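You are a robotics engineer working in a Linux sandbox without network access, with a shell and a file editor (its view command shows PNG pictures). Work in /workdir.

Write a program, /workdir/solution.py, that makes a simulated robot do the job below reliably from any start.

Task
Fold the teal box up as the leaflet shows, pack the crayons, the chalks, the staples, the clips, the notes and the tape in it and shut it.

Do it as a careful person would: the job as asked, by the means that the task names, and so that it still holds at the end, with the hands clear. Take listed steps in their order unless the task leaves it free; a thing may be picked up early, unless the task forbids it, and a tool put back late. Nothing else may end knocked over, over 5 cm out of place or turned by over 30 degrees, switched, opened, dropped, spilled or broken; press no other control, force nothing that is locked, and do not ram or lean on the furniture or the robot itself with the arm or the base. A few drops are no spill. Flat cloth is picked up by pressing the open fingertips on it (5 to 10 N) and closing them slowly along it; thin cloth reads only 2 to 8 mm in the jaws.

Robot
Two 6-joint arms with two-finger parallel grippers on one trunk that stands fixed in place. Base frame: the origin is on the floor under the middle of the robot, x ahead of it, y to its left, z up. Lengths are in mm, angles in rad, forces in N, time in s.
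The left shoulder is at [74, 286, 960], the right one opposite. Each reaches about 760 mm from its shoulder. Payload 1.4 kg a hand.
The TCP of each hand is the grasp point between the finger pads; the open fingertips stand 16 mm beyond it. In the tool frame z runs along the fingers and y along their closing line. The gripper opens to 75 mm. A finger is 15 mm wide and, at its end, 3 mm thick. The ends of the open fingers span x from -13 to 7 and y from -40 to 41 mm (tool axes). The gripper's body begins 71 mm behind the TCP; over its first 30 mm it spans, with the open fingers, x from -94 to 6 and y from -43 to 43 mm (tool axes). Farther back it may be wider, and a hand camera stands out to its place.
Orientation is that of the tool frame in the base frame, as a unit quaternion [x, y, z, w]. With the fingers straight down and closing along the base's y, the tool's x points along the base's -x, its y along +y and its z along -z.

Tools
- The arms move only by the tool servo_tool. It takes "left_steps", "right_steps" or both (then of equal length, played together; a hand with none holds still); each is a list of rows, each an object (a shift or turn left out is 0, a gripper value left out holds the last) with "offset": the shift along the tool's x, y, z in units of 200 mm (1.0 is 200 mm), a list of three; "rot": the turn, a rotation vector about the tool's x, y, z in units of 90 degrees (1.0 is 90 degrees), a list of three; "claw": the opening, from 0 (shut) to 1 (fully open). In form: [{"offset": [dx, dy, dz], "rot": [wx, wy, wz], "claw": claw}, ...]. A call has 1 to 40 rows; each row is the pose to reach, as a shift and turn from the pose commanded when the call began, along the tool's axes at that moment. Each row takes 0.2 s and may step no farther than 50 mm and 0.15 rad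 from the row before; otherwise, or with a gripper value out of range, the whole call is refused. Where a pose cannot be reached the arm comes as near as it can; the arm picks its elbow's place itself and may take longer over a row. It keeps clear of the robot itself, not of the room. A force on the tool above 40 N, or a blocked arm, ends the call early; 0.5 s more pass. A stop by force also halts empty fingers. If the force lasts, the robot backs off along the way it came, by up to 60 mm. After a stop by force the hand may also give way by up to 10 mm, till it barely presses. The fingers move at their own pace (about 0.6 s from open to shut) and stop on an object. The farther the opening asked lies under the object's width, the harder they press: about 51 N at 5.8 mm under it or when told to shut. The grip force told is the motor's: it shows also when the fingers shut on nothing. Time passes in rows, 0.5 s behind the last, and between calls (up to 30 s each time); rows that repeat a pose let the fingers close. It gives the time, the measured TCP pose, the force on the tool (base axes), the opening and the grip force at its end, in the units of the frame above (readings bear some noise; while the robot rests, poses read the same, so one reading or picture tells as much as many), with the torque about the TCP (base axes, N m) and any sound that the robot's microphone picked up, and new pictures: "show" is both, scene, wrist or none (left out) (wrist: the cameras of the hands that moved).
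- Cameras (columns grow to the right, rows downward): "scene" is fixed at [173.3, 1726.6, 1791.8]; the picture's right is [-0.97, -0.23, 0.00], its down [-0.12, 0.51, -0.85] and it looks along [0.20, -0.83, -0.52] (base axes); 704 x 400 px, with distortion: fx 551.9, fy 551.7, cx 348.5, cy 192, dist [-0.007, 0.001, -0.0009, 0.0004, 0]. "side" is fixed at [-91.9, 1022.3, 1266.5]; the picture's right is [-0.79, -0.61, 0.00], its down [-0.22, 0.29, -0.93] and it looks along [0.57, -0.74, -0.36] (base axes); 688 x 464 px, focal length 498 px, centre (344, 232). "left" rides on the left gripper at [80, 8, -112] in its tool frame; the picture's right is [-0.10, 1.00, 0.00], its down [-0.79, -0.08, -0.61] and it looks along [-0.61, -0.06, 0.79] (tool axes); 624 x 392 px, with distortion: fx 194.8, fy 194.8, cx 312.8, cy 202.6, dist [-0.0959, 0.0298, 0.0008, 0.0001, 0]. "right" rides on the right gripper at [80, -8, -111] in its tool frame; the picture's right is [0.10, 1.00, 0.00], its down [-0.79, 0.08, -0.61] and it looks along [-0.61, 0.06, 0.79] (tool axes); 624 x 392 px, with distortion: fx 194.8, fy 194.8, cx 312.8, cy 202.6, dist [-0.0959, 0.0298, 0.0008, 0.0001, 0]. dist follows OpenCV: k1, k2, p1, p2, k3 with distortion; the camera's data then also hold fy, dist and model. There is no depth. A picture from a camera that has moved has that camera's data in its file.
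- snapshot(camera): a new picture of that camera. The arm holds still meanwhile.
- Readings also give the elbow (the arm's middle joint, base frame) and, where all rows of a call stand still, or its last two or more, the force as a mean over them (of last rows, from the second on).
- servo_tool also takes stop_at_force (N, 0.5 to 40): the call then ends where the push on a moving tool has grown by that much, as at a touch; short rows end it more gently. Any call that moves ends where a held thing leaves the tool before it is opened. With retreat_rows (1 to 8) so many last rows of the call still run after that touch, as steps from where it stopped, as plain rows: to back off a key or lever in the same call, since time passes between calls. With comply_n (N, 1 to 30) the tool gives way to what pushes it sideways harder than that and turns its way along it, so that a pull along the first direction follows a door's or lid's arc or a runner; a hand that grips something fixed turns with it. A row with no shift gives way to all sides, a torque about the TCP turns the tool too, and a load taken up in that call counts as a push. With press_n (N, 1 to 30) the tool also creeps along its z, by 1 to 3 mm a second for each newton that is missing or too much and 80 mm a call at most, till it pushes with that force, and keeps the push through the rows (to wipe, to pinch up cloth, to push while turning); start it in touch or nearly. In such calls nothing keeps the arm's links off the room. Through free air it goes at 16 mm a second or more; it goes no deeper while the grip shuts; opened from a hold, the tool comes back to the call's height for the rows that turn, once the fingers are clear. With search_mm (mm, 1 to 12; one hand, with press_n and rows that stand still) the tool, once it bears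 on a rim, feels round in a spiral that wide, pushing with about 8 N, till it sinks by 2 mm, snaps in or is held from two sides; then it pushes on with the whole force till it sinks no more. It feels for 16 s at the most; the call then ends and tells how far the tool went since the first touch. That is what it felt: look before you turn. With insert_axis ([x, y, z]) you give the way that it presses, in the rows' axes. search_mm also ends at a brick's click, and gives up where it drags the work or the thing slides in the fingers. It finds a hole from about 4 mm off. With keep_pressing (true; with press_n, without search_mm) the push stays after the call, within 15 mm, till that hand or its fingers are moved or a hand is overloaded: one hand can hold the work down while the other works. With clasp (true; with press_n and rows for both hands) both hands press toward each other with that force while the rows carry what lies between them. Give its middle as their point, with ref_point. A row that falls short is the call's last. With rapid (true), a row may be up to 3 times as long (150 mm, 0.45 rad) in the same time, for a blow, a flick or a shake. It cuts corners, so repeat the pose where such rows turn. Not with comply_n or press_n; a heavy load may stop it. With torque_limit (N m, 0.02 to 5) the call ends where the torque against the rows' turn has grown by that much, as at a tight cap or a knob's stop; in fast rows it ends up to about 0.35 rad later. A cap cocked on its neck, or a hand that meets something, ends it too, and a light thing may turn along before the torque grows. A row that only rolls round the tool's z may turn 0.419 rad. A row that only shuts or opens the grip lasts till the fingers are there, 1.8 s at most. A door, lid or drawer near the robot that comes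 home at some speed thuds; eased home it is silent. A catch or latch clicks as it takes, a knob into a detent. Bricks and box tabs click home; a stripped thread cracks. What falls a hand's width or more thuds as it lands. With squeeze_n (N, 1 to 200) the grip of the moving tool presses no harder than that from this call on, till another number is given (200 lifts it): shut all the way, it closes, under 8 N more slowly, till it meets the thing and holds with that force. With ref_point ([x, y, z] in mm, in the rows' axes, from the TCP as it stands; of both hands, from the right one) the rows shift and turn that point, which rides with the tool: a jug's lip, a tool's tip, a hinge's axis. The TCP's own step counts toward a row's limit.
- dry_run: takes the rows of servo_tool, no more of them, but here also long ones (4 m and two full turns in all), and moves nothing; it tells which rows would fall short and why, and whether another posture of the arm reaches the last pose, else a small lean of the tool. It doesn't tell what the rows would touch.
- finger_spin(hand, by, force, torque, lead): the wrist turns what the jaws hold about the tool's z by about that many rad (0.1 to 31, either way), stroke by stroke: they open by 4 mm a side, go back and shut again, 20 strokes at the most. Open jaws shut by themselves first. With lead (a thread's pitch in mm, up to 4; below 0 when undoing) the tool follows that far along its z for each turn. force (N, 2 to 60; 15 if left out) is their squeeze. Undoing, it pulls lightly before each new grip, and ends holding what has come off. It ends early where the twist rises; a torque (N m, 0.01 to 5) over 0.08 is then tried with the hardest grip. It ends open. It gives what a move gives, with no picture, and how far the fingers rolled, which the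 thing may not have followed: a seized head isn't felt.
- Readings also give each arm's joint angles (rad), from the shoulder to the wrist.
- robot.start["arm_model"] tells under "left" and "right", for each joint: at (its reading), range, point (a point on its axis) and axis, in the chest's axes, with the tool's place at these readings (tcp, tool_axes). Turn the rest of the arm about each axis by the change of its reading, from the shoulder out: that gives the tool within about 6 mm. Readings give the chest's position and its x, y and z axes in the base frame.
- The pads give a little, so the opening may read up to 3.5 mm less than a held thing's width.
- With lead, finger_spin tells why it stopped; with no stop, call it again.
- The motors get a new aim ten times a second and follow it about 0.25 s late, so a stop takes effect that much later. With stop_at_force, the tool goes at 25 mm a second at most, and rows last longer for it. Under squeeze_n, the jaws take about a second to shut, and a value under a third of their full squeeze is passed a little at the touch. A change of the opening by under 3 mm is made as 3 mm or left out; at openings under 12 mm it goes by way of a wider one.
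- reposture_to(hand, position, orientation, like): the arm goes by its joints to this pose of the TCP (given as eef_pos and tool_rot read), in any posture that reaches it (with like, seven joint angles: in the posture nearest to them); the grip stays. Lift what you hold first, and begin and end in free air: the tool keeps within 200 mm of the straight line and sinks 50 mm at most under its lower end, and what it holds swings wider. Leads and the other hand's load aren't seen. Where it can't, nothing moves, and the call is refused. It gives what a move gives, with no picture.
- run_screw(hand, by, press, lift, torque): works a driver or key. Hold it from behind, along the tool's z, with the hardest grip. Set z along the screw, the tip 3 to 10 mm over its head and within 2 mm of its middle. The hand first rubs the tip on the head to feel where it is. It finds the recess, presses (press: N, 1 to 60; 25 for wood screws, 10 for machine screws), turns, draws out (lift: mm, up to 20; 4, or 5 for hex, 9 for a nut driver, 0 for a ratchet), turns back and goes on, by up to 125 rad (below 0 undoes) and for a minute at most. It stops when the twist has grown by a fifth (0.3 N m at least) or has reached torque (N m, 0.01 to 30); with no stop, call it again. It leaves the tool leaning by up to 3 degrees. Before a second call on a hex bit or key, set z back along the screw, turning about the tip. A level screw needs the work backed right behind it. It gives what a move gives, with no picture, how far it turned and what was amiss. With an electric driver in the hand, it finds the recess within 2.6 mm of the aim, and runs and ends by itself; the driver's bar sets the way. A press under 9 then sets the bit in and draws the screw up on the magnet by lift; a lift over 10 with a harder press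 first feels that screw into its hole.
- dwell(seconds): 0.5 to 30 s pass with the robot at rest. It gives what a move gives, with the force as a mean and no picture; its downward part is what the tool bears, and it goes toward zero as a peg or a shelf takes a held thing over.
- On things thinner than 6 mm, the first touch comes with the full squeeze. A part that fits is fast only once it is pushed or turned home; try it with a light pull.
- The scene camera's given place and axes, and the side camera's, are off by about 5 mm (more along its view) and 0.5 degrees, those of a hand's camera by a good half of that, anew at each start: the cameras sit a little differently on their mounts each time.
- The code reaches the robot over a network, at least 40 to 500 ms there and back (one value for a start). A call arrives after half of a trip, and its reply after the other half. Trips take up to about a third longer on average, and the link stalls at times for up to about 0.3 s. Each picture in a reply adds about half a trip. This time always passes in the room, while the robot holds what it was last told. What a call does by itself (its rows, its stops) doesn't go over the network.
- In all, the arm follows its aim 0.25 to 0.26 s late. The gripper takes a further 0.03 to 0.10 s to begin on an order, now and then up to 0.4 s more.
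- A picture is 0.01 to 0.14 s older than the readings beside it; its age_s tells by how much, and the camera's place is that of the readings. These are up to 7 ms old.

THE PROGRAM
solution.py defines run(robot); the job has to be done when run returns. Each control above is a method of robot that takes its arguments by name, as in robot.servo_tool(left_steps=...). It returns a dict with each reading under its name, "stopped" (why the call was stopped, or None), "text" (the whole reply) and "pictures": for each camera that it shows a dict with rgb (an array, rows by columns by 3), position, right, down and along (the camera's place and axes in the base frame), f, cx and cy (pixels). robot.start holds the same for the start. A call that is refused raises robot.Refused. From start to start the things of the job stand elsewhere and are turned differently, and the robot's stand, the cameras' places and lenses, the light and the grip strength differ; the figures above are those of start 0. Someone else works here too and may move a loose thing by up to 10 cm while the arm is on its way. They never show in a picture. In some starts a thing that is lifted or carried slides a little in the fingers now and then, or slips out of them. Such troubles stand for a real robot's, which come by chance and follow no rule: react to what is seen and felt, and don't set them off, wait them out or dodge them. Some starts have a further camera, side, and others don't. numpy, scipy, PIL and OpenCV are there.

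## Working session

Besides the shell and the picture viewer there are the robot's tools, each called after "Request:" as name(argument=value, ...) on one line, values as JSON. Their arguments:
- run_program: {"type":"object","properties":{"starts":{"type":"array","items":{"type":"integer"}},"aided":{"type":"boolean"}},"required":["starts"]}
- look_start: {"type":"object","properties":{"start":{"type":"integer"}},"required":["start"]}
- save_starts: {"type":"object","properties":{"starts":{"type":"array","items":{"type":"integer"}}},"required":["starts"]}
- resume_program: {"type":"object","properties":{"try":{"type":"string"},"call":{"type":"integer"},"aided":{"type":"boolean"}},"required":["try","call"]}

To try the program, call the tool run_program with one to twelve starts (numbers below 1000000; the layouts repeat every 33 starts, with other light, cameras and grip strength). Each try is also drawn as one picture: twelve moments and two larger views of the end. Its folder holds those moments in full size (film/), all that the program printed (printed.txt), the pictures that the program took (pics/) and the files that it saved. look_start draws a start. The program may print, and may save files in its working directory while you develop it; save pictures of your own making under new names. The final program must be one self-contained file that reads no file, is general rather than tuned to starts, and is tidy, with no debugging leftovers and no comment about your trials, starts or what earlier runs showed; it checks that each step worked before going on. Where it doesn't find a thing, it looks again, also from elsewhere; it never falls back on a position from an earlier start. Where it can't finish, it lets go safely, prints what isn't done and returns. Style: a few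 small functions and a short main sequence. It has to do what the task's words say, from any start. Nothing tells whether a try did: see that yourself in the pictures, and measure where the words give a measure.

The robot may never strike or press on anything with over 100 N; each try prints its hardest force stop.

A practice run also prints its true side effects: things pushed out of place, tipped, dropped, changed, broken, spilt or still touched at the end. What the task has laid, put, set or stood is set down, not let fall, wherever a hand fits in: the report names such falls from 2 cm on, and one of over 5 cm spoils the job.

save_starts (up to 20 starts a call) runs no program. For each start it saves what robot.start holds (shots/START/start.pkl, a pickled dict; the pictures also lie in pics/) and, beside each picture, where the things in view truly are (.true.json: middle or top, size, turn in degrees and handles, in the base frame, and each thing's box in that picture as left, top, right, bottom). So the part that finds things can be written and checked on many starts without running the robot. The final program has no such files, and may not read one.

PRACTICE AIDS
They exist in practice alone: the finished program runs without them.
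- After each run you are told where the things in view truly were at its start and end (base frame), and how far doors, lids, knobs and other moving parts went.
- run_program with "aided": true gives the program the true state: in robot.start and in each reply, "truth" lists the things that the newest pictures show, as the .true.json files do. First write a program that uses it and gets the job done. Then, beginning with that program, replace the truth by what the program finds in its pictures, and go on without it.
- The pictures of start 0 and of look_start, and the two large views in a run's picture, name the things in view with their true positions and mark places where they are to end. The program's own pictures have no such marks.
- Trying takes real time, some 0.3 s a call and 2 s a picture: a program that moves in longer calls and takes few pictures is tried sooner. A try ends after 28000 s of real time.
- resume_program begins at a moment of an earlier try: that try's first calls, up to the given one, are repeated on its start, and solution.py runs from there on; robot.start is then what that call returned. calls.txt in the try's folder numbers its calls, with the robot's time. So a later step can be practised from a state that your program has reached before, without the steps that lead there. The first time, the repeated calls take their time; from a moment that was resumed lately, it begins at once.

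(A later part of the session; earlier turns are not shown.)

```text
truly, at the end (base frame, mm): teal box middle [421.0, 268.0, 741.0], turned -8.0 degrees; crayons middle [362.0, 286.0, 752.0], turned 82.0 degrees; teal box inside top [421.0, 270.0, 743.0], turned -8.0 degrees; chalks middle [362.0, 287.0, 770.0], turned 83.0 degrees; staples middle [421.0, 278.0, 769.0], turned 82.0 degrees; clips middle [419.0, 277.0, 752.0], turned 81.0 degrees; notes middle [480.0, 270.0, 752.0], turned 173.0 degrees; tape middle [479.0, 266.0, 770.0], turned 135.0 degrees; teal box left lid wing middle [347.0, 448.0, 814.0], turned to 103.1 degrees (shut 90.0, open 0.0); teal box lid flap middle [453.0, 497.0, 850.0], turned to 67.8 degrees (shut 90.0, open 0.0); teal box left back ear middle [351.0, 349.0, 763.0], turned to 91.1 degrees (shut 90.0, open 0.0); teal box lid middle [445.0, 440.0, 798.0], turned to -0.1 degrees (shut 90.0, open 0.0); teal box left side middle [316.0, 283.0, 764.0], turned to 91.3 degrees (shut 90.0, open 0.0); teal box back wall middle [434.0, 361.0, 753.0], turned to 29.7 degrees (shut 90.0, open 0.0); yellow t-shirt middle [402.0, -696.0, 766.0], its own corners (two of the hem, then the upper outer ends) [[420.0, -704.0, 741.0], [386.0, -645.0, 741.0], [364.0, -609.0, 745.0], [468.0, -769.0, 741.0]], the middle of its top edge [402.0, -581.0, 741.0], 24% lying open; teal box left front ear middle [334.0, 209.0, 763.0], turned to 89.6 degrees (shut 90.0, open 0.0)
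truly, parts that move: teal box right side turns from 90 (shut) to 0 (open) degrees: 0 at the start, 0 to 161 on the way, 91.2 at the end; teal box right back ear turns from 90 (shut) to 0 (open) degrees: 0 at the start, -74.3 to 171.3 on the way, 95 at the end; teal box right front ear turns from 90 (shut) to 0 (open) degrees: -0 at the start, -73.8 to 166.1 on the way, 89.6 at the end; teal box back wall turns from 90 (shut) to 0 (open) degrees: -0 at the start, -1.1 to 76.7 on the way, 29.7 at the end; teal box front wall turns from 90 (shut) to 0 (open) degrees: -0 at the start, -0 to 91.4 on the way, 89.4 at the end; teal box right lid wing turns from 90 (shut) to 0 (open) degrees: 0 at the start, 0 to 172 on the way, 103.3 at the end; teal box wall top turns from 90 (shut) to 0 (open) degrees: -0 at the start, -0 to 98.2 on the way, 86.1 at the end; teal box left side turns from 90 (shut) to 0 (open) degrees: 0 at the start, 0 to 159.4 on the way, 91.3 at the end
Given up, as the box was lost from sight. Not done: shutting the lid.

start 160: the program ran to its end; ended at 2167 s after 1011 calls; force stops 1, the hardest at 40 N; side effects: none; picture: runs/101_start160/film.png
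truly, at the start (base frame, mm): teal box middle [476.0, 335.0, 741.0], turned -9.0 degrees; crayons middle [600.0, -72.0, 761.0], turned -36.0 degrees; teal box inside top [476.0, 337.0, 743.0], turned -9.0 degrees; chalks middle [689.0, -137.0, 761.0], turned -36.0 degrees; staples middle [548.0, -143.0, 760.0], turned -36.0 degrees; clips middle [637.0, -208.0, 761.0], turned -36.0 degrees; notes middle [497.0, -214.0, 761.0], turned -36.0 degrees; tape middle [585.0, -279.0, 761.0], turned -36.0 degrees; teal box left front ear middle [333.0, 257.0, 741.0], turned to -0.0 degrees (shut 90.0, open 0.0); teal box inner wall middle [453.0, 189.0, 741.0], turned to 0.0 degrees (shut 90.0, open 0.0); teal box wall top middle [457.0, 214.0, 741.0], turned to -0.0 degrees (shut 90.0, open 0.0); yellow t-shirt middle [453.0, -746.0, 766.0], its own corners (two of the hem, then the upper outer ends) [[470.0, -754.0, 741.0], [436.0, -695.0, 741.0], [414.0, -659.0, 745.0], [519.0, -819.0, 741.0]], the middle of its top edge [452.0, -631.0, 741.0], 24% lying open; teal box front wall middle [461.0, 239.0, 741.0], turned to -0.0 degrees (shut 90.0, open 0.0); teal box left side middle [348.0, 355.0, 741.0], turned to 0.0 degrees (shut 90.0, open 0.0); teal box right front ear middle [588.0, 217.0, 741.0], turned to -0.0 degrees (shut 90.0, open 0.0); teal box left back ear middle [364.0, 450.0, 741.0], turned to 0.0 degrees (shut 90.0, open 0.0)
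truly, at the end (base frame, mm): teal box middle [372.0, 190.0, 741.0], turned -22.0 degrees; crayons middle [318.0, 218.0, 752.0], turned 68.0 degrees; teal box inside top [373.0, 191.0, 743.0], turned -22.0 degrees; chalks middle [316.0, 216.0, 770.0], turned 68.0 degrees; staples middle [374.0, 199.0, 769.0], turned 67.0 degrees; clips middle [372.0, 197.0, 752.0], turned 68.0 degrees; notes middle [431.0, 178.0, 770.0], turned 68.0 degrees; tape middle [432.0, 183.0, 752.0], turned 25.0 degrees; teal box left back ear middle [324.0, 285.0, 764.0], turned to 91.2 degrees (shut 90.0, open 0.0); teal box left lid wing middle [283.0, 231.0, 769.0], turned to 102.9 degrees (shut 90.0, open 0.0); teal box left side middle [274.0, 230.0, 764.0], turned to 90.8 degrees (shut 90.0, open 0.0); teal box back wall middle [401.0, 259.0, 764.0], turned to 87.4 degrees (shut 90.0, open 0.0); teal box lid middle [375.0, 196.0, 785.0], turned to 93.5 degrees (shut 90.0, open 0.0); teal box left front ear middle [273.0, 154.0, 764.0], turned to 89.6 degrees (shut 90.0, open 0.0); yellow t-shirt middle [453.0, -746.0, 766.0], its own corners (two of the hem, then the upper outer ends) [[470.0, -754.0, 741.0], [436.0, -695.0, 741.0], [414.0, -659.0, 745.0], [519.0, -819.0, 741.0]], the middle of its top edge [452.0, -631.0, 741.0], 24% lying open; teal box right back ear middle [473.0, 224.0, 764.0], turned to 91.2 degrees (shut 90.0, open 0.0)
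truly, parts that move: teal box left front ear turns from 90 (shut) to 0 (open) degrees: -0 at the start, -61.8 to 170.3 on the way, 89.6 at the end; teal box inner wall turns from 90 (shut) to 0 (open) degrees: 0 at the start, -0.1 to 110 on the way, 93.9 at the end; teal box wall top turns from 90 (shut) to 0 (open) degrees: -0 at the start, -0.1 to 94.5 on the way, 85.2 at the end; teal box front wall turns from 90 (shut) to 0 (open) degrees: -0 at the start, -0.1 to 91.4 on the way, 89.4 at the end; teal box left side turns from 90 (shut) to 0 (open) degrees: 0 at the start, 0 to 156.8 on the way, 90.8 at the end; teal box right front ear turns from 90 (shut) to 0 (open) degrees: -0 at the start, -78.8 to 172 on the way, 89.6 at the end; teal box left back ear turns from 90 (shut) to 0 (open) degrees: 0 at the start, -62.1 to 163.1 on the way, 91.2 at the end; teal box back wall turns from 90 (shut) to 0 (open) degrees: -0 at the start, -1.1 to 90.7 on the way, 87.4 at the end
The box is folded, packed and shut.

start 161: the program ran to its end; ended at 2190 s after 851 calls; force stops 1, the hardest at 40 N; side effects: none; picture: runs/101_start161/film.png
truly, at the start (base frame, mm): teal box middle [499.0, 203.0, 741.0], turned 33.0 degrees; crayons middle [514.0, -168.0, 761.0], turned -11.0 degrees; teal box inside top [498.0, 204.0, 743.0], turned 33.0 degrees; chalks middle [622.0, -189.0, 761.0], turned -11.0 degrees; staples middle [497.0, -254.0, 760.0], turned -11.0 degrees; clips middle [605.0, -275.0, 761.0], turned -11.0 degrees; notes middle [480.0, -341.0, 761.0], turned -11.0 degrees; tape middle [588.0, -361.0, 761.0], turned -11.0 degrees; order board middle [551.0, -265.0, 746.0], turned -11.0 degrees; teal box left side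 middle [390.0, 133.0, 741.0], turned to 0.0 degrees (shut 90.0, open 0.0); teal box left back ear middle [339.0, 214.0, 741.0], turned to 0.0 degrees (shut 90.0, open 0.0); teal box left front ear middle [444.0, 50.0, 741.0], turned to -0.0 degrees (shut 90.0, open 0.0); teal box left lid wing middle [296.0, 299.0, 741.0], turned to 0.0 degrees (shut 90.0, open 0.0); teal box back wall middle [447.0, 284.0, 741.0], turned to -0.0 degrees (shut 90.0, open 0.0); teal box front wall middle [551.0, 121.0, 741.0], turned to -0.0 degrees (shut 90.0, open 0.0); teal box wall top middle [565.0, 100.0, 741.0], turned to -0.0 degrees (shut 90.0, open 0.0)
truly, at the end (base frame, mm): teal box middle [382.0, 4.0, 741.0], turned 2.0 degrees; crayons middle [322.0, 9.0, 752.0], turned 92.0 degrees; teal box inside top [382.0, 6.0, 743.0], turned 2.0 degrees; chalks middle [320.0, 7.0, 770.0], turned 94.0 degrees; staples middle [385.0, 15.0, 769.0], turned 92.0 degrees; clips middle [380.0, 11.0, 752.0], turned 92.0 degrees; notes middle [440.0, 17.0, 752.0], turned 93.0 degrees; tape middle [440.0, 19.0, 770.0], turned 79.0 degrees
truly, parts that move: teal box left side turns from 90 (shut) to 0 (open) degrees: 0 at the start, 0 to 162.7 on the way, 91.3 at the end; teal box left back ear turns from 90 (shut) to 0 (open) degrees: 0 at the start, -78.8 to 162.7 on the way, 93 at the end; teal box left front ear turns from 90 (shut) to 0 (open) degrees: -0 at the start, -78.8 to 171.3 on the way, 89.6 at the end; teal box left lid wing turns from 90 (shut) to 0 (open) degrees: 0 at the start, 0 to 172 on the way, 103.1 at the end; teal box back wall turns from 90 (shut) to 0 (open) degrees: -0 at the start, -1 to 90.8 on the way, 87.6 at the end; teal box front wall turns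 from 90 (shut) to 0 (open) degrees: -0 at the start, -0 to 91.4 on the way, 89.4 at the end; teal box wall top turns from 90 (shut) to 0 (open) degrees: -0 at the start, -0 to 98.7 on the way, 88 at the end; teal box right side turns from 90 (shut) to 0 (open) degrees: 0 at the start, 0 to 162.1 on the way, 91.2 at the end
The box is folded, packed and shut.
```

```bash
cd /workdir; export OMP_NUM_THREADS=1 OPENBLAS_NUM_THREADS=1; cat ends.py; python3 ends.py '101_start*'; cp v/a.png v/ends101.png; cat pm.py; tail -40 runs/101_start158/calls.txt | cut -c1-200; ls runs/101_start158/pics | tail -30
```

```text
import sys,glob,cv2,numpy as np,os
ims=[]
for d in sorted(glob.glob(f'runs/{sys.argv[1]}')):
    im=cv2.imread(sorted(glob.glob(d+'/film/*.png'))[-1]); 
    fs=sorted(glob.glob(f'{d}/pics/*.png'),key=lambda f:int(os.path.basename(f).split('_')[0]))
    def teal(im):
        b,g,r=cv2.split(im.astype(float)); m=((g-r)/(g+r+8)>.22)&(b>.65*g)&(b<1.45*g)
        m=cv2.morphologyEx(np.uint8(m),cv2.MORPH_OPEN,np.ones((5,5))); n,l,st,c=cv2.connectedComponentsWithStats(m); k=st[1:,4].argmax()+1; return st[k]
    row=[]
    for im,w in ((im,0),(cv2.imread(fs[-1]),1)):
        x,y,a,b,_=teal(im); cx,cy=x+a/2,y+b/2; h=max(a*1.2/1.33,b*1.2,60)
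        c=cv2.getRectSubPix(im,(int(h*1.33),int(h)),(cx,cy)); c=cv2.resize(c,(320,240),interpolation=cv2.INTER_CUBIC); c=np.clip(c*(210/np.percentile(c,95)),0,255).astype(np.uint8)
        cv2.putText(c,d[9:] if not w else '',(4,16),0,.55,(0,255,255),1); row.append(c)
    ims.append(np.hstack(row))
while len(ims)%2: ims.append(ims[0]*0)
cv2.imwrite('v/a.png',np.vstack([np.hstack(ims[i:i+2]) for i in range(0,len(ims),2)]))
import sys,glob,cv2,numpy as np,os
run,a,b,cols,sc=sys.argv[1],int(sys.argv[2]),int(sys.argv[3]),int(sys.argv[4]),float(sys.argv[5])
fs=sorted(glob.glob(f'runs/{run}/pics/*.png'),key=lambda f:int(os.path.basename(f).split('_')[0]))[a:b or None]
ims=[]
for f in fs:
    im=cv2.imread(f); im=cv2.resize(np.clip(im*1.5,0,255).astype(np.uint8),(int(624*sc),int(392*sc)),interpolation=cv2.INTER_AREA); cv2.putText(im,os.path.basename(f)[:-4],(4,16),0,.55,(0,255,255),1); ims.append(im)
while len(ims)%cols: ims.append(ims[0]*0)
cv2.imwrite('v/a.png',np.vstack([np.hstack(ims[i:i+cols]) for i in range(0,len(ims),cols)]))
757 1803.0 s snapshot
758 1806.8 s servo_tool
759 1812.5 s servo_tool
760 1813.8 s dwell
761 1814.1 s snapshot
762 1819.3 s servo_tool
763 1820.6 s dwell
764 1820.9 s snapshot
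765 1823.3 s servo_tool
766 1824.6 s dwell
767 1824.9 s snapshot
768 1827.6 s servo_tool
769 1828.9 s dwell
770 1829.2 s snapshot
771 1832.7 s servo_tool
772 1834.0 s dwell
773 1834.3 s snapshot
774 1836.8 s servo_tool
775 1838.1 s dwell
776 1838.4 s snapshot
777 1840.7 s servo_tool
778 1842.0 s dwell
779 1842.3 s snapshot
780 1845.1 s servo_tool
781 1846.4 s dwell
782 1846.7 s snapshot
783 1849.6 s servo_tool
784 1850.9 s dwell
785 1851.2 s snapshot
786 1853.8 s servo_tool
787 1855.1 s dwell
788 1855.5 s snapshot
789 1857.9 s servo_tool
790 1859.2 s dwell
791 1859.5 s snapshot
792 1862.1 s servo_tool
793 1863.7 s servo_tool
794 1864.7 s reposture_to
795 1865.7 s reposture_to
796 1872.2 s servo_tool
806_left.json
806_left.png
809_left.json
809_left.png
816_left.json
816_left.png
824_left.json
824_left.png
828_right.json
828_right.png
831_right.json
831_right.png
834_right.json
834_right.png
837_right.json
837_right.png
840_right.json
840_right.png
843_right.json
843_right.png
846_right.json
846_right.png
849_right.json
849_right.png
852_right.json
852_right.png
855_right.json
855_right.png
858_right.json
858_right.png
```

View /workdir/v/ends101.png

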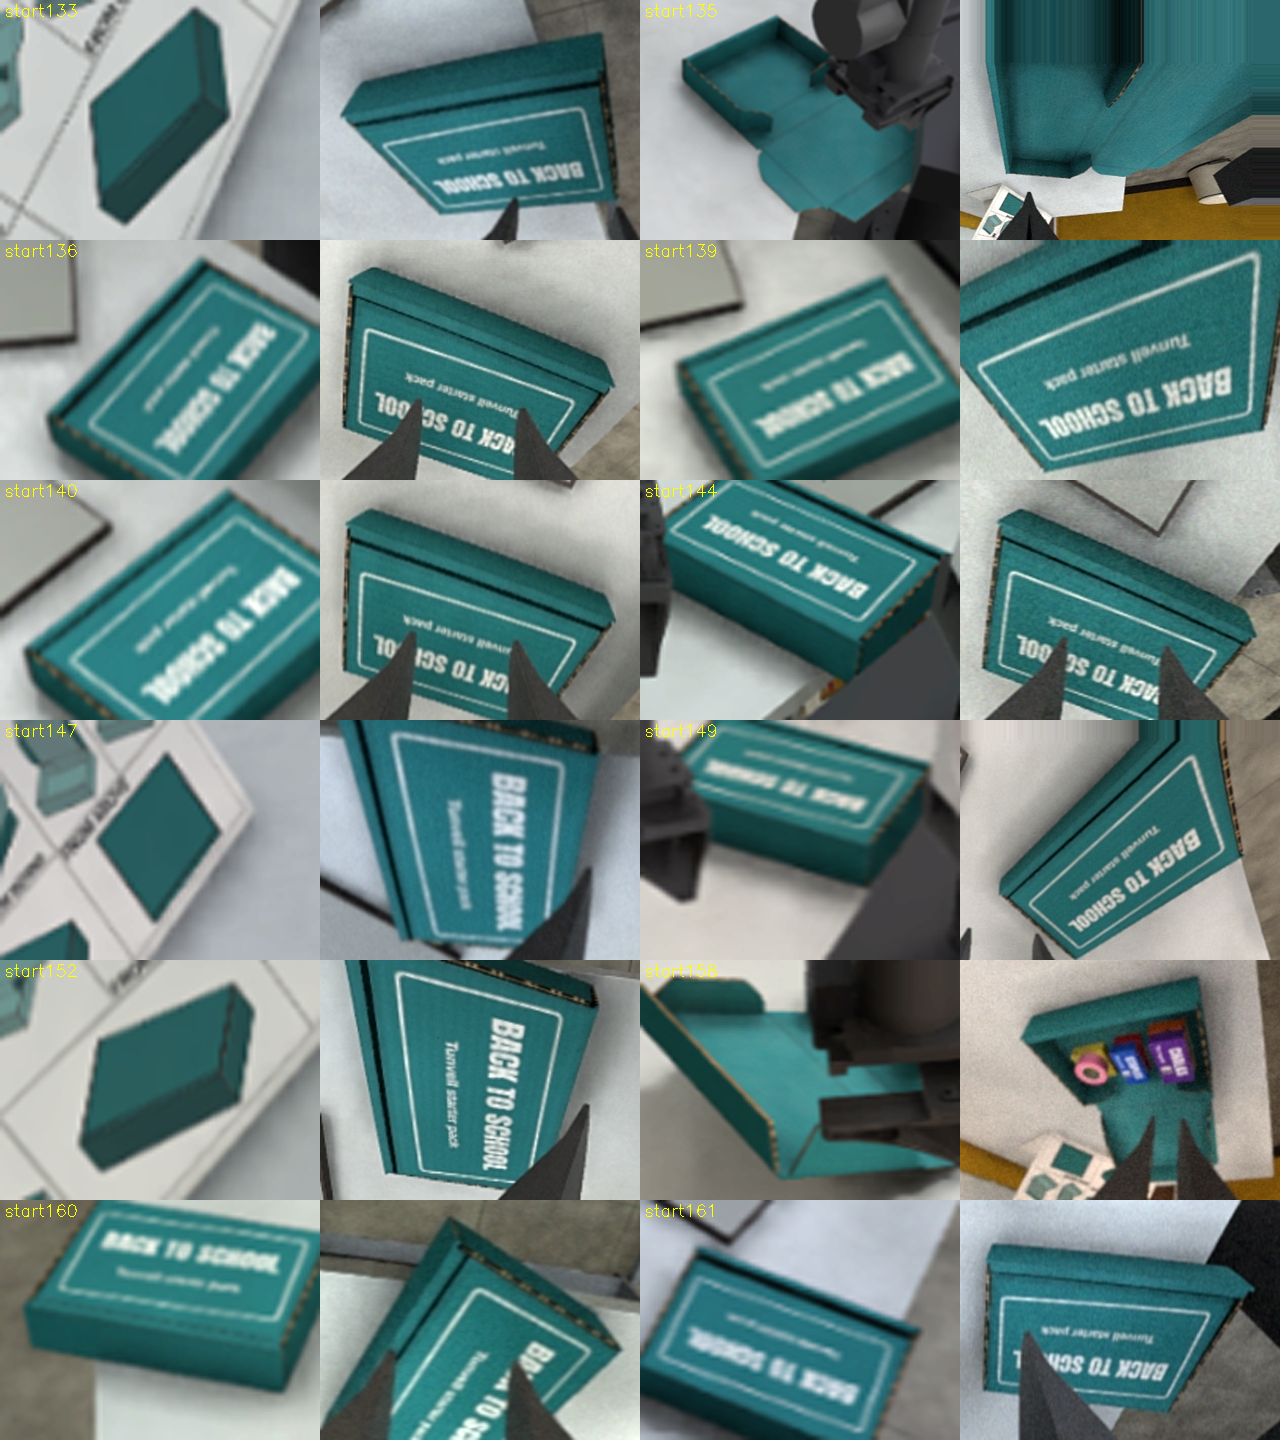

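View /workdir/runs/101_start158/film.png

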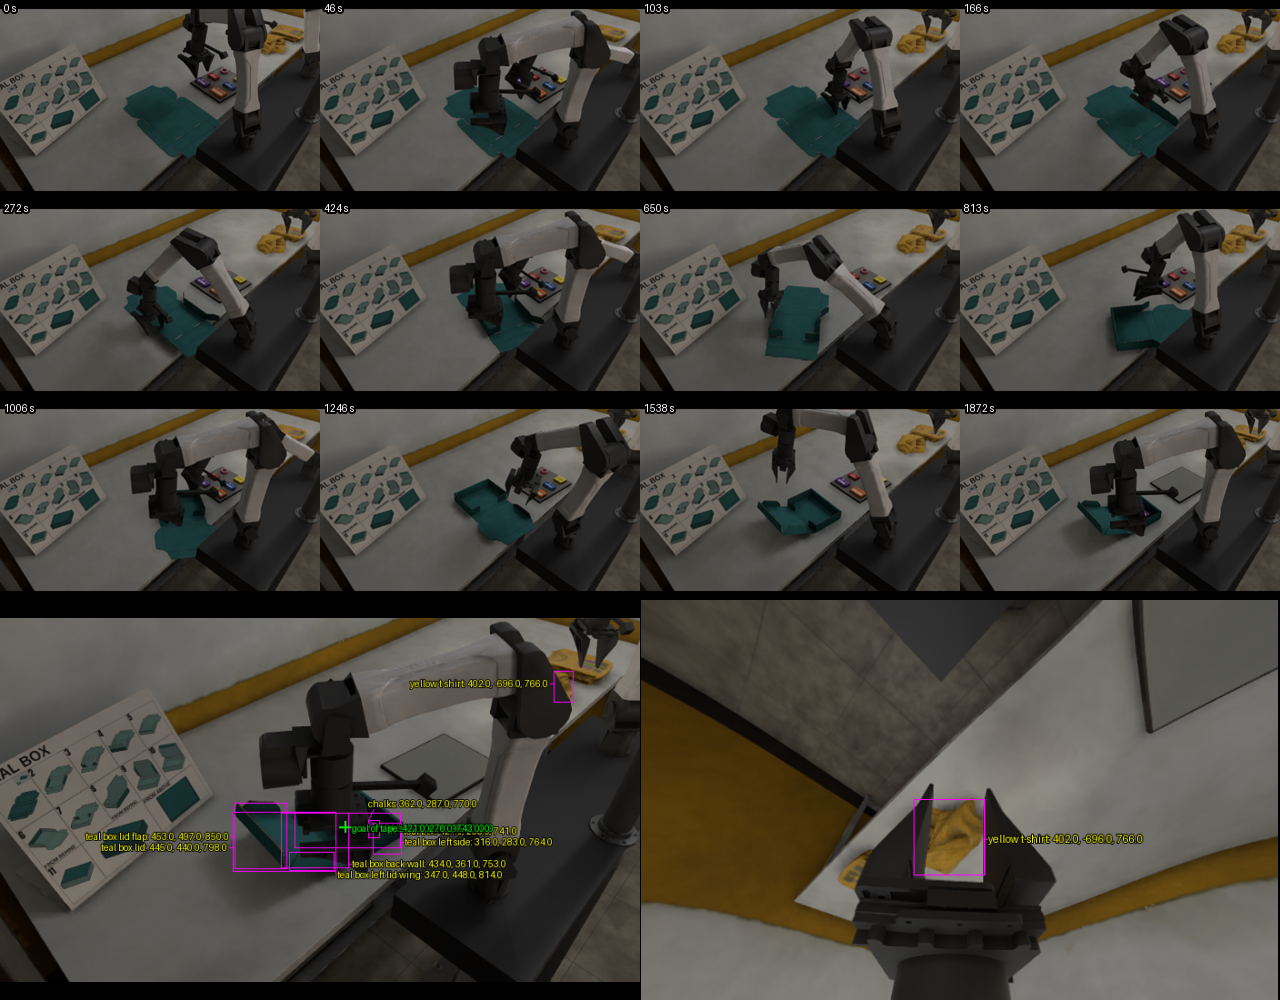

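```bash
cd /workdir; export OMP_NUM_THREADS=1 OPENBLAS_NUM_THREADS=1; python3 pm.py 101_start158 -16 0 4 0.52; cp v/a.png v/b158.png; python3 pm.py 101_start135 -24 0 4 0.52; cp v/a.png v/b135.png; cat src/e_look.py
```

```text
# ---------------------------------------------------------------- looking at the box

GLANCES = [(5, 0), (25, 0), (10, 60), (10, -60)]             # the hand's pitch and roll when it looks at the box


def placed(frame, aims):
    """Aims given in the box frame, for the box in this frame."""
    return [Aim(frame @ local, gap, frame[:3, :3] @ push) for local, gap, push in aims]


class Job(Rig):
    """The rig with what is known of the box and its surroundings."""

    def __init__(self, robot):
        super().__init__(robot)
        self.frame = on_table(400, 200, -90)
        self.angles = dict.fromkeys(NAMES, 0.0)
        self.things, self.misfit = {}, np.zeros(len(NAMES))
        self.edge = self.clearing = self.airspace = None

    def holds(self, arm):
        """Whether an arm has a thing in its jaws."""
        return arm.load is not None and abs(arm.opening + 1 - THINGS[arm.load].size[1]) < 6

    def local(self, arm):
        """An arm's fingertips in the box frame."""
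        return inv(self.frame) @ arm.tip()

    def panel(self, name, changes={}):
        """A panel's pose in the box frame, with some angles changed."""
        return panel_frames({**self.angles, **changes})[NAMES.index(name)]

    def rim(self, changes={}):
        return carried(panel_frames({**self.angles, **changes})[RIM_PANEL], RIM_POINT)

    def rim_of(self, name, wanted=True):
        """Points on the rims of a panel and of all that hang on it, or else of all the others."""
        return self.rim()[np.isin(RIM_PANEL, borne_by([name])) == wanted][::4]

    def raised(self, but=(), changes={}):
        """Points on the rims of the panels that stand off the table, in the box frame."""
        wanted = (self.rim(changes)[:, 2] > 8) & ~np.isin(RIM_PANEL, [NAMES.index(name) for name in but])
        return np.vstack([-Z * 1e3, self.rim(changes)[wanted][::2]])

    def travel(self, arm, target, gap=None):
        """Go to a pose, by way of a height at which the hand clears the box unless it is near.  A load is kept low."""
        def ends(height):
            return [shift(0, 0, max(TABLE + height - spot[2, 3], 0)) @ spot for spot in (arm.goal, target)]

        def is_clear(height):
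            route = arm.tip(np.linspace(*map(arm.nearest, ends(height)), 16))
            return clearance(inv(self.frame) @ route, JAWS, self.rim()[::2]).min() > 25

        top = 0 if max(apart(arm.goal, target)) < 20 else int(max(self.rim()[:, 2].max(), 40)) + 35
        start, end = ends(next(filter(is_clear, range(85, top, 15) if arm.load else ()), top))
        self.play({arm: arm.line([Aim(start)], 35) + arm.swing(end, gap) + arm.line([Aim(target)], 35)})

    def aims(self, poses, gap=None, down=0):
        return [Aim(self.frame @ local, gap, -down * Z) for local in poses]

    def placed(self, aims):
        return placed(self.frame, aims)

    def from_shoulder(self, arm, point, pitch=0, roll=0):
        """The pose in the box frame at a point of it, leaning away from the arm's shoulder."""
        return pointing(point, heading(point - apply(inv(self.frame), arm.shoulder)), pitch, roll)


def measure(job, arm, view, guesses=({},), scores=0, tilt=1.0):
    """Fit the box to a view, which adds to the scores of the guesses at its angles; gives them if it shows well."""
    pivot, place, unsure = job.local(arm)[:3, 3], place_of(job.frame), list(guesses[0])
    loose = {name: 4 if name in unsure else 2 for name in NAMES if name in unsure or 4 < abs(job.angles[name]) != 90}
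    for patch in (patch for name in THINGS for patch in patches(view, name)):
        view.hide(patch, 4)
    for widely in (False, True):
        if widely:
            around = itertools.product(range(-120, 121, 30), range(-120, 121, 30), range(-36, 37, 12))
            place = search_box([view], job.angles, place + np.array(list(around)))[0]
        frame = fit_box(view, on_table(*place), job.angles, {}, (24, 16, 8), pivot, tilt, unsure)[0]
        frame, angles, _, _ = fit_box(view, frame, job.angles, loose, (8, 4), pivot, tilt, unsure)
        total = scores + (evidence(view, frame, angles, guesses) if unsure else np.zeros(1))
        angles.update(guesses[total.argmax()])
        frame, angles, spread, share = fit_box(view, on_table(*place_of(frame)), angles, loose, (8, 6, 4, 2), pivot, tilt)
        wrong, seen = Coverage(view, frame, angles).mismatch(angles)
        if share - 4 * wrong / seen > 0.55 and spread[3:6].max() < max(4, pivot[2] / 30):
            job.frame, job.angles = frame, angles
            return total
    panels, _, pixels, normals = visible_rim(view, inv(view.pose) @ frame @ panel_frames(angles))
    job.misfit += np.bincount(panels, 1.0 - 2 * teal_edges(view, pixels, normals, 2)[1], len(NAMES))


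def viewpoint(job, arm, guesses, visited):
    """A new pose of the hand from which much of the box shows, and the rim of the panel in question tells its angle."""
    name = next(iter(guesses[0]), 'floor')
    middle = job.rim()[np.isin(RIM_PANEL, NAMES.index(name))].mean(0) * [0.8, 0.8, 0]
    height = max(job.rim(guess)[:, 2].max() for guess in (guesses[0], guesses[len(guesses) // 2], guesses[-1])) + 60
    poses = job.frame @ np.array([job.from_shoulder(arm, middle + [x, y, max(height, 140 + 12 * len(visited))], pitch, roll)
                                  for x in (-90, 0, 90) for y in (-90, 0, 90) for pitch, roll in GLANCES])
    bent = panel_frames({**job.angles, name: job.angles[name] + 8 * (name != 'floor')})

    def worth(hand):
        camera, eye = inv(hand @ arm.mount) @ job.frame, apply(inv(job.frame) @ hand, arm.mount[:3, 3])
        panels, flat, pixels, normals = visible_rim(arm.lens, camera @ panel_frames(job.angles))
        shifts = abs(((arm.lens.project(carried((camera @ bent)[panels], flat)) - pixels) * normals).sum(1))
        likeness = max([(unit(eye - middle) @ unit(before - middle)) for before in visited], default=0)
        return (np.sqrt(np.minimum(shifts[panels == NAMES.index(name)] / 4, 1).sum()) + 0.3 * np.sqrt(len(panels))
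                - apart(arm.goal, hand)[1] / 100 - 60 * max(likeness - 0.88, 0)), eye

    hardship = strain(arm.room(poses)) + 3 * intrusion(job, poses)
    best = max(poses[hardship <= hardship.min() + 6], key=lambda hand: worth(hand)[0])
    visited.append(worth(best)[1])
    return best


def examine(job, arm, guesses=({},), patient=True):
    """Look from one place after another till the pictures agree on a guess at the box's angles; tells whether it showed."""
    scores, shown, visited, before = np.zeros(len(guesses)), 0, [], dict(job.angles)
    firsts = np.array([next(iter(guess.values()), 0) for guess in guesses])
    job.angles.update(guesses[len(guesses) // 2])
    job.misfit = np.zeros(len(NAMES))
    for index in range(6):
        attempt(job, job.travel, arm, viewpoint(job, arm, guesses, visited))
        total = measure(job, arm, job.picture(arm), guesses, scores)
        if total is not None:
            scores, shown = total, shown + 1
            rivals = scores[abs(firsts - firsts[scores.argmax()]) > 10]
            trace(job, None, f'evidence {firsts[scores.argmax()]:.0f} by {scores.max() - rivals.max(initial=-999):.0f}')
            if not len(rivals) or shown > 1 and scores.max() - rivals.max() > 44 - 12 * shown:
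                return True
        elif index == 2 and patient and not shown:
            name = max(NAMES[1:], key=lambda name: job.misfit[borne_by([name])].sum())
            if examine(job, arm, outcomes(job, name, -48 * ('ear' in name), 108), False) and name in guesses[0]:
                return True
    job.angles = job.angles if shown else before
    return shown > 0


def outcomes(job, name, low, high):
    """Guesses at a panel's angle.  A side that was pressed far over has pushed its unfolded ears outward."""
    ears = [ear for ear in NAMES if PANELS[ear][0] == name and name in SIDES and job.angles[ear] < 8]
    return [{name: angle, **dict.fromkeys(ears, splay)} for angle in np.arange(low, high + 1, 4.0)
            for splay in ((0, -12, -24, -36, -48) if ears and angle > 74 else (0,))]


def look(job, arm):
    """Measure the box from where the hand is, or else from above; tells by how much it was off there."""
    here, before = arm.goal[:3, 3], job.frame
    require(measure(job, arm, job.picture(arm)) is not None or examine(job, arm), 'the box was lost from sight')
    return norm(apply(job.frame @ inv(before), here) - here)


def hover(job, arm, local, gap, height=60):
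    """Bring the hand over a pose in the box frame, measuring the box from there till it stays put."""
    for _ in range(4):
        job.travel(arm, job.frame @ shift(0, 0, height) @ local, gap)
        if look(job, arm) < 12:
            return job.travel(arm, job.frame @ shift(0, 0, height) @ local, gap)
    raise Failed('the box does not lie still')


def park(job, arm):
    if apart(arm.goal, arm.parked)[0] > 20:
        job.travel(arm, arm.parked)


def recover(job):
    """After a stop: let go, raise the hands that are near the box, apart if need be, and tell each arm its pose anew."""
    def move(arm, *aims):
        with contextlib.suppress(Stopped):
            job.move(arm, aims, squeeze_n=GRIP if job.holds(arm) else 200)

    for arm in job.arms:
        move(arm, *[Aim(None, 0 if job.holds(arm) else min(arm.opening + 25, JAWS))] * 3)
    for aside, arm in itertools.product((0, 0.4, 1), job.arms):
        rise, away = TABLE + 150 - arm.goal[2, 3], unit((arm.goal - job.other(arm).goal)[:3, 3] * [1, 1, 0])
        if rise > 10:
            move(arm, Aim(shift(*rise * (Z + aside * away)) @ arm.goal))
    for arm in job.arms:
        try:
            job.anchor(arm)
        except job.robot.Refused:
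            with contextlib.suppress(Stopped, job.robot.Refused):
                park(job, arm)
                job.anchor(arm)


def attempt(job, step, *details):
    """Do a step; if a move of it is cut short, get the hands free."""
    try:
        step(*details)
    except Stopped:
        recover(job)


def find_blank(job):
    """Find the flat blank in the first pictures, or else in new ones from above the table."""
    pictures = job.robot.start['pictures']
    views = [arm.view(pictures[arm.name]) for arm in job.arms]
    views += [View(picture) for name, picture in pictures.items() if name not in ('left', 'right')]
    places = list(itertools.product(range(250, 650, 50), range(-400, 500, 50), range(0, 360, 20)))
    for yaw in (-25, 0, -50, None):
        place, cover = search_box(views, job.angles, places)
        if cover > 0.4:
            job.frame = on_table(*place)
            return
        if yaw is not None:
            job.travel(job.left, pointing(job.left.shoulder + apply(turn(Z, yaw), [330, 0, 40]), yaw, 25))
            views = [job.picture(job.left)]
    raise Failed('the box was not found')


def calibrate(job, reach):
    """Learn both cameras' mounts and both arms' joint offsets from pictures of the flat blank, taken within a reach."""
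    seen = []
    for arm, side in zip(job.arms, (1, -1)):
        views = []
        for back, height, pitch, roll in ((0, 170, 15, 0), (20, 110, 10, 60), (0, 100, 40, 10), (60, 120, 10, -60)):
            point = np.maximum(job.frame[:3, 3], [400, -np.inf, 0]) + Z * height
            inward = (arm.shoulder - point) * [1, 1, 0]
            short = max(norm(inward) - reach, 0)
            point = apply(inv(job.frame), point + (back + short) * unit(inward))
            job.travel(arm, job.frame @ job.from_shoulder(arm, point, pitch, roll * side / (1 + short / 250)), JAWS)
            views.append(job.picture(arm))
            if measure(job, arm, views[-1], tilt=4) is not None:
                seen.append((arm, arm.read, inv(job.frame) @ views[-1].pose, place_of(job.frame)))
                job.frame = on_table(*place_of(job.frame))
        arm.fit_mount(views)
        park(job, arm)
    if any(sum(sight[0] is arm for sight in seen) < 2 for arm in job.arms):
        return False

    def misses(x):
        job.left.offsets, job.right.offsets = x[:6] / 20, x[6:12] / 20
        pairs = [(arm.tip(read), on_table(*x[12:]) @ camera @ inv(arm.mount)) for arm, read, camera, _ in seen]
        return np.concatenate([x[:12]] + [np.r_[(a - b)[:3, 3], 200 * rotvec(a[:3, :3] @ b[:3, :3].T)] for a, b in pairs])

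    best = least_squares(misses, np.r_[np.zeros(12), seen[0][3]], loss='soft_l1', f_scale=2).x
    job.frame, worst = on_table(*best[12:]), abs(misses(best)[12:]).max()
    for arm in job.arms:
        arm.goal = arm.tip(arm.joints)
    return worst < 6
```

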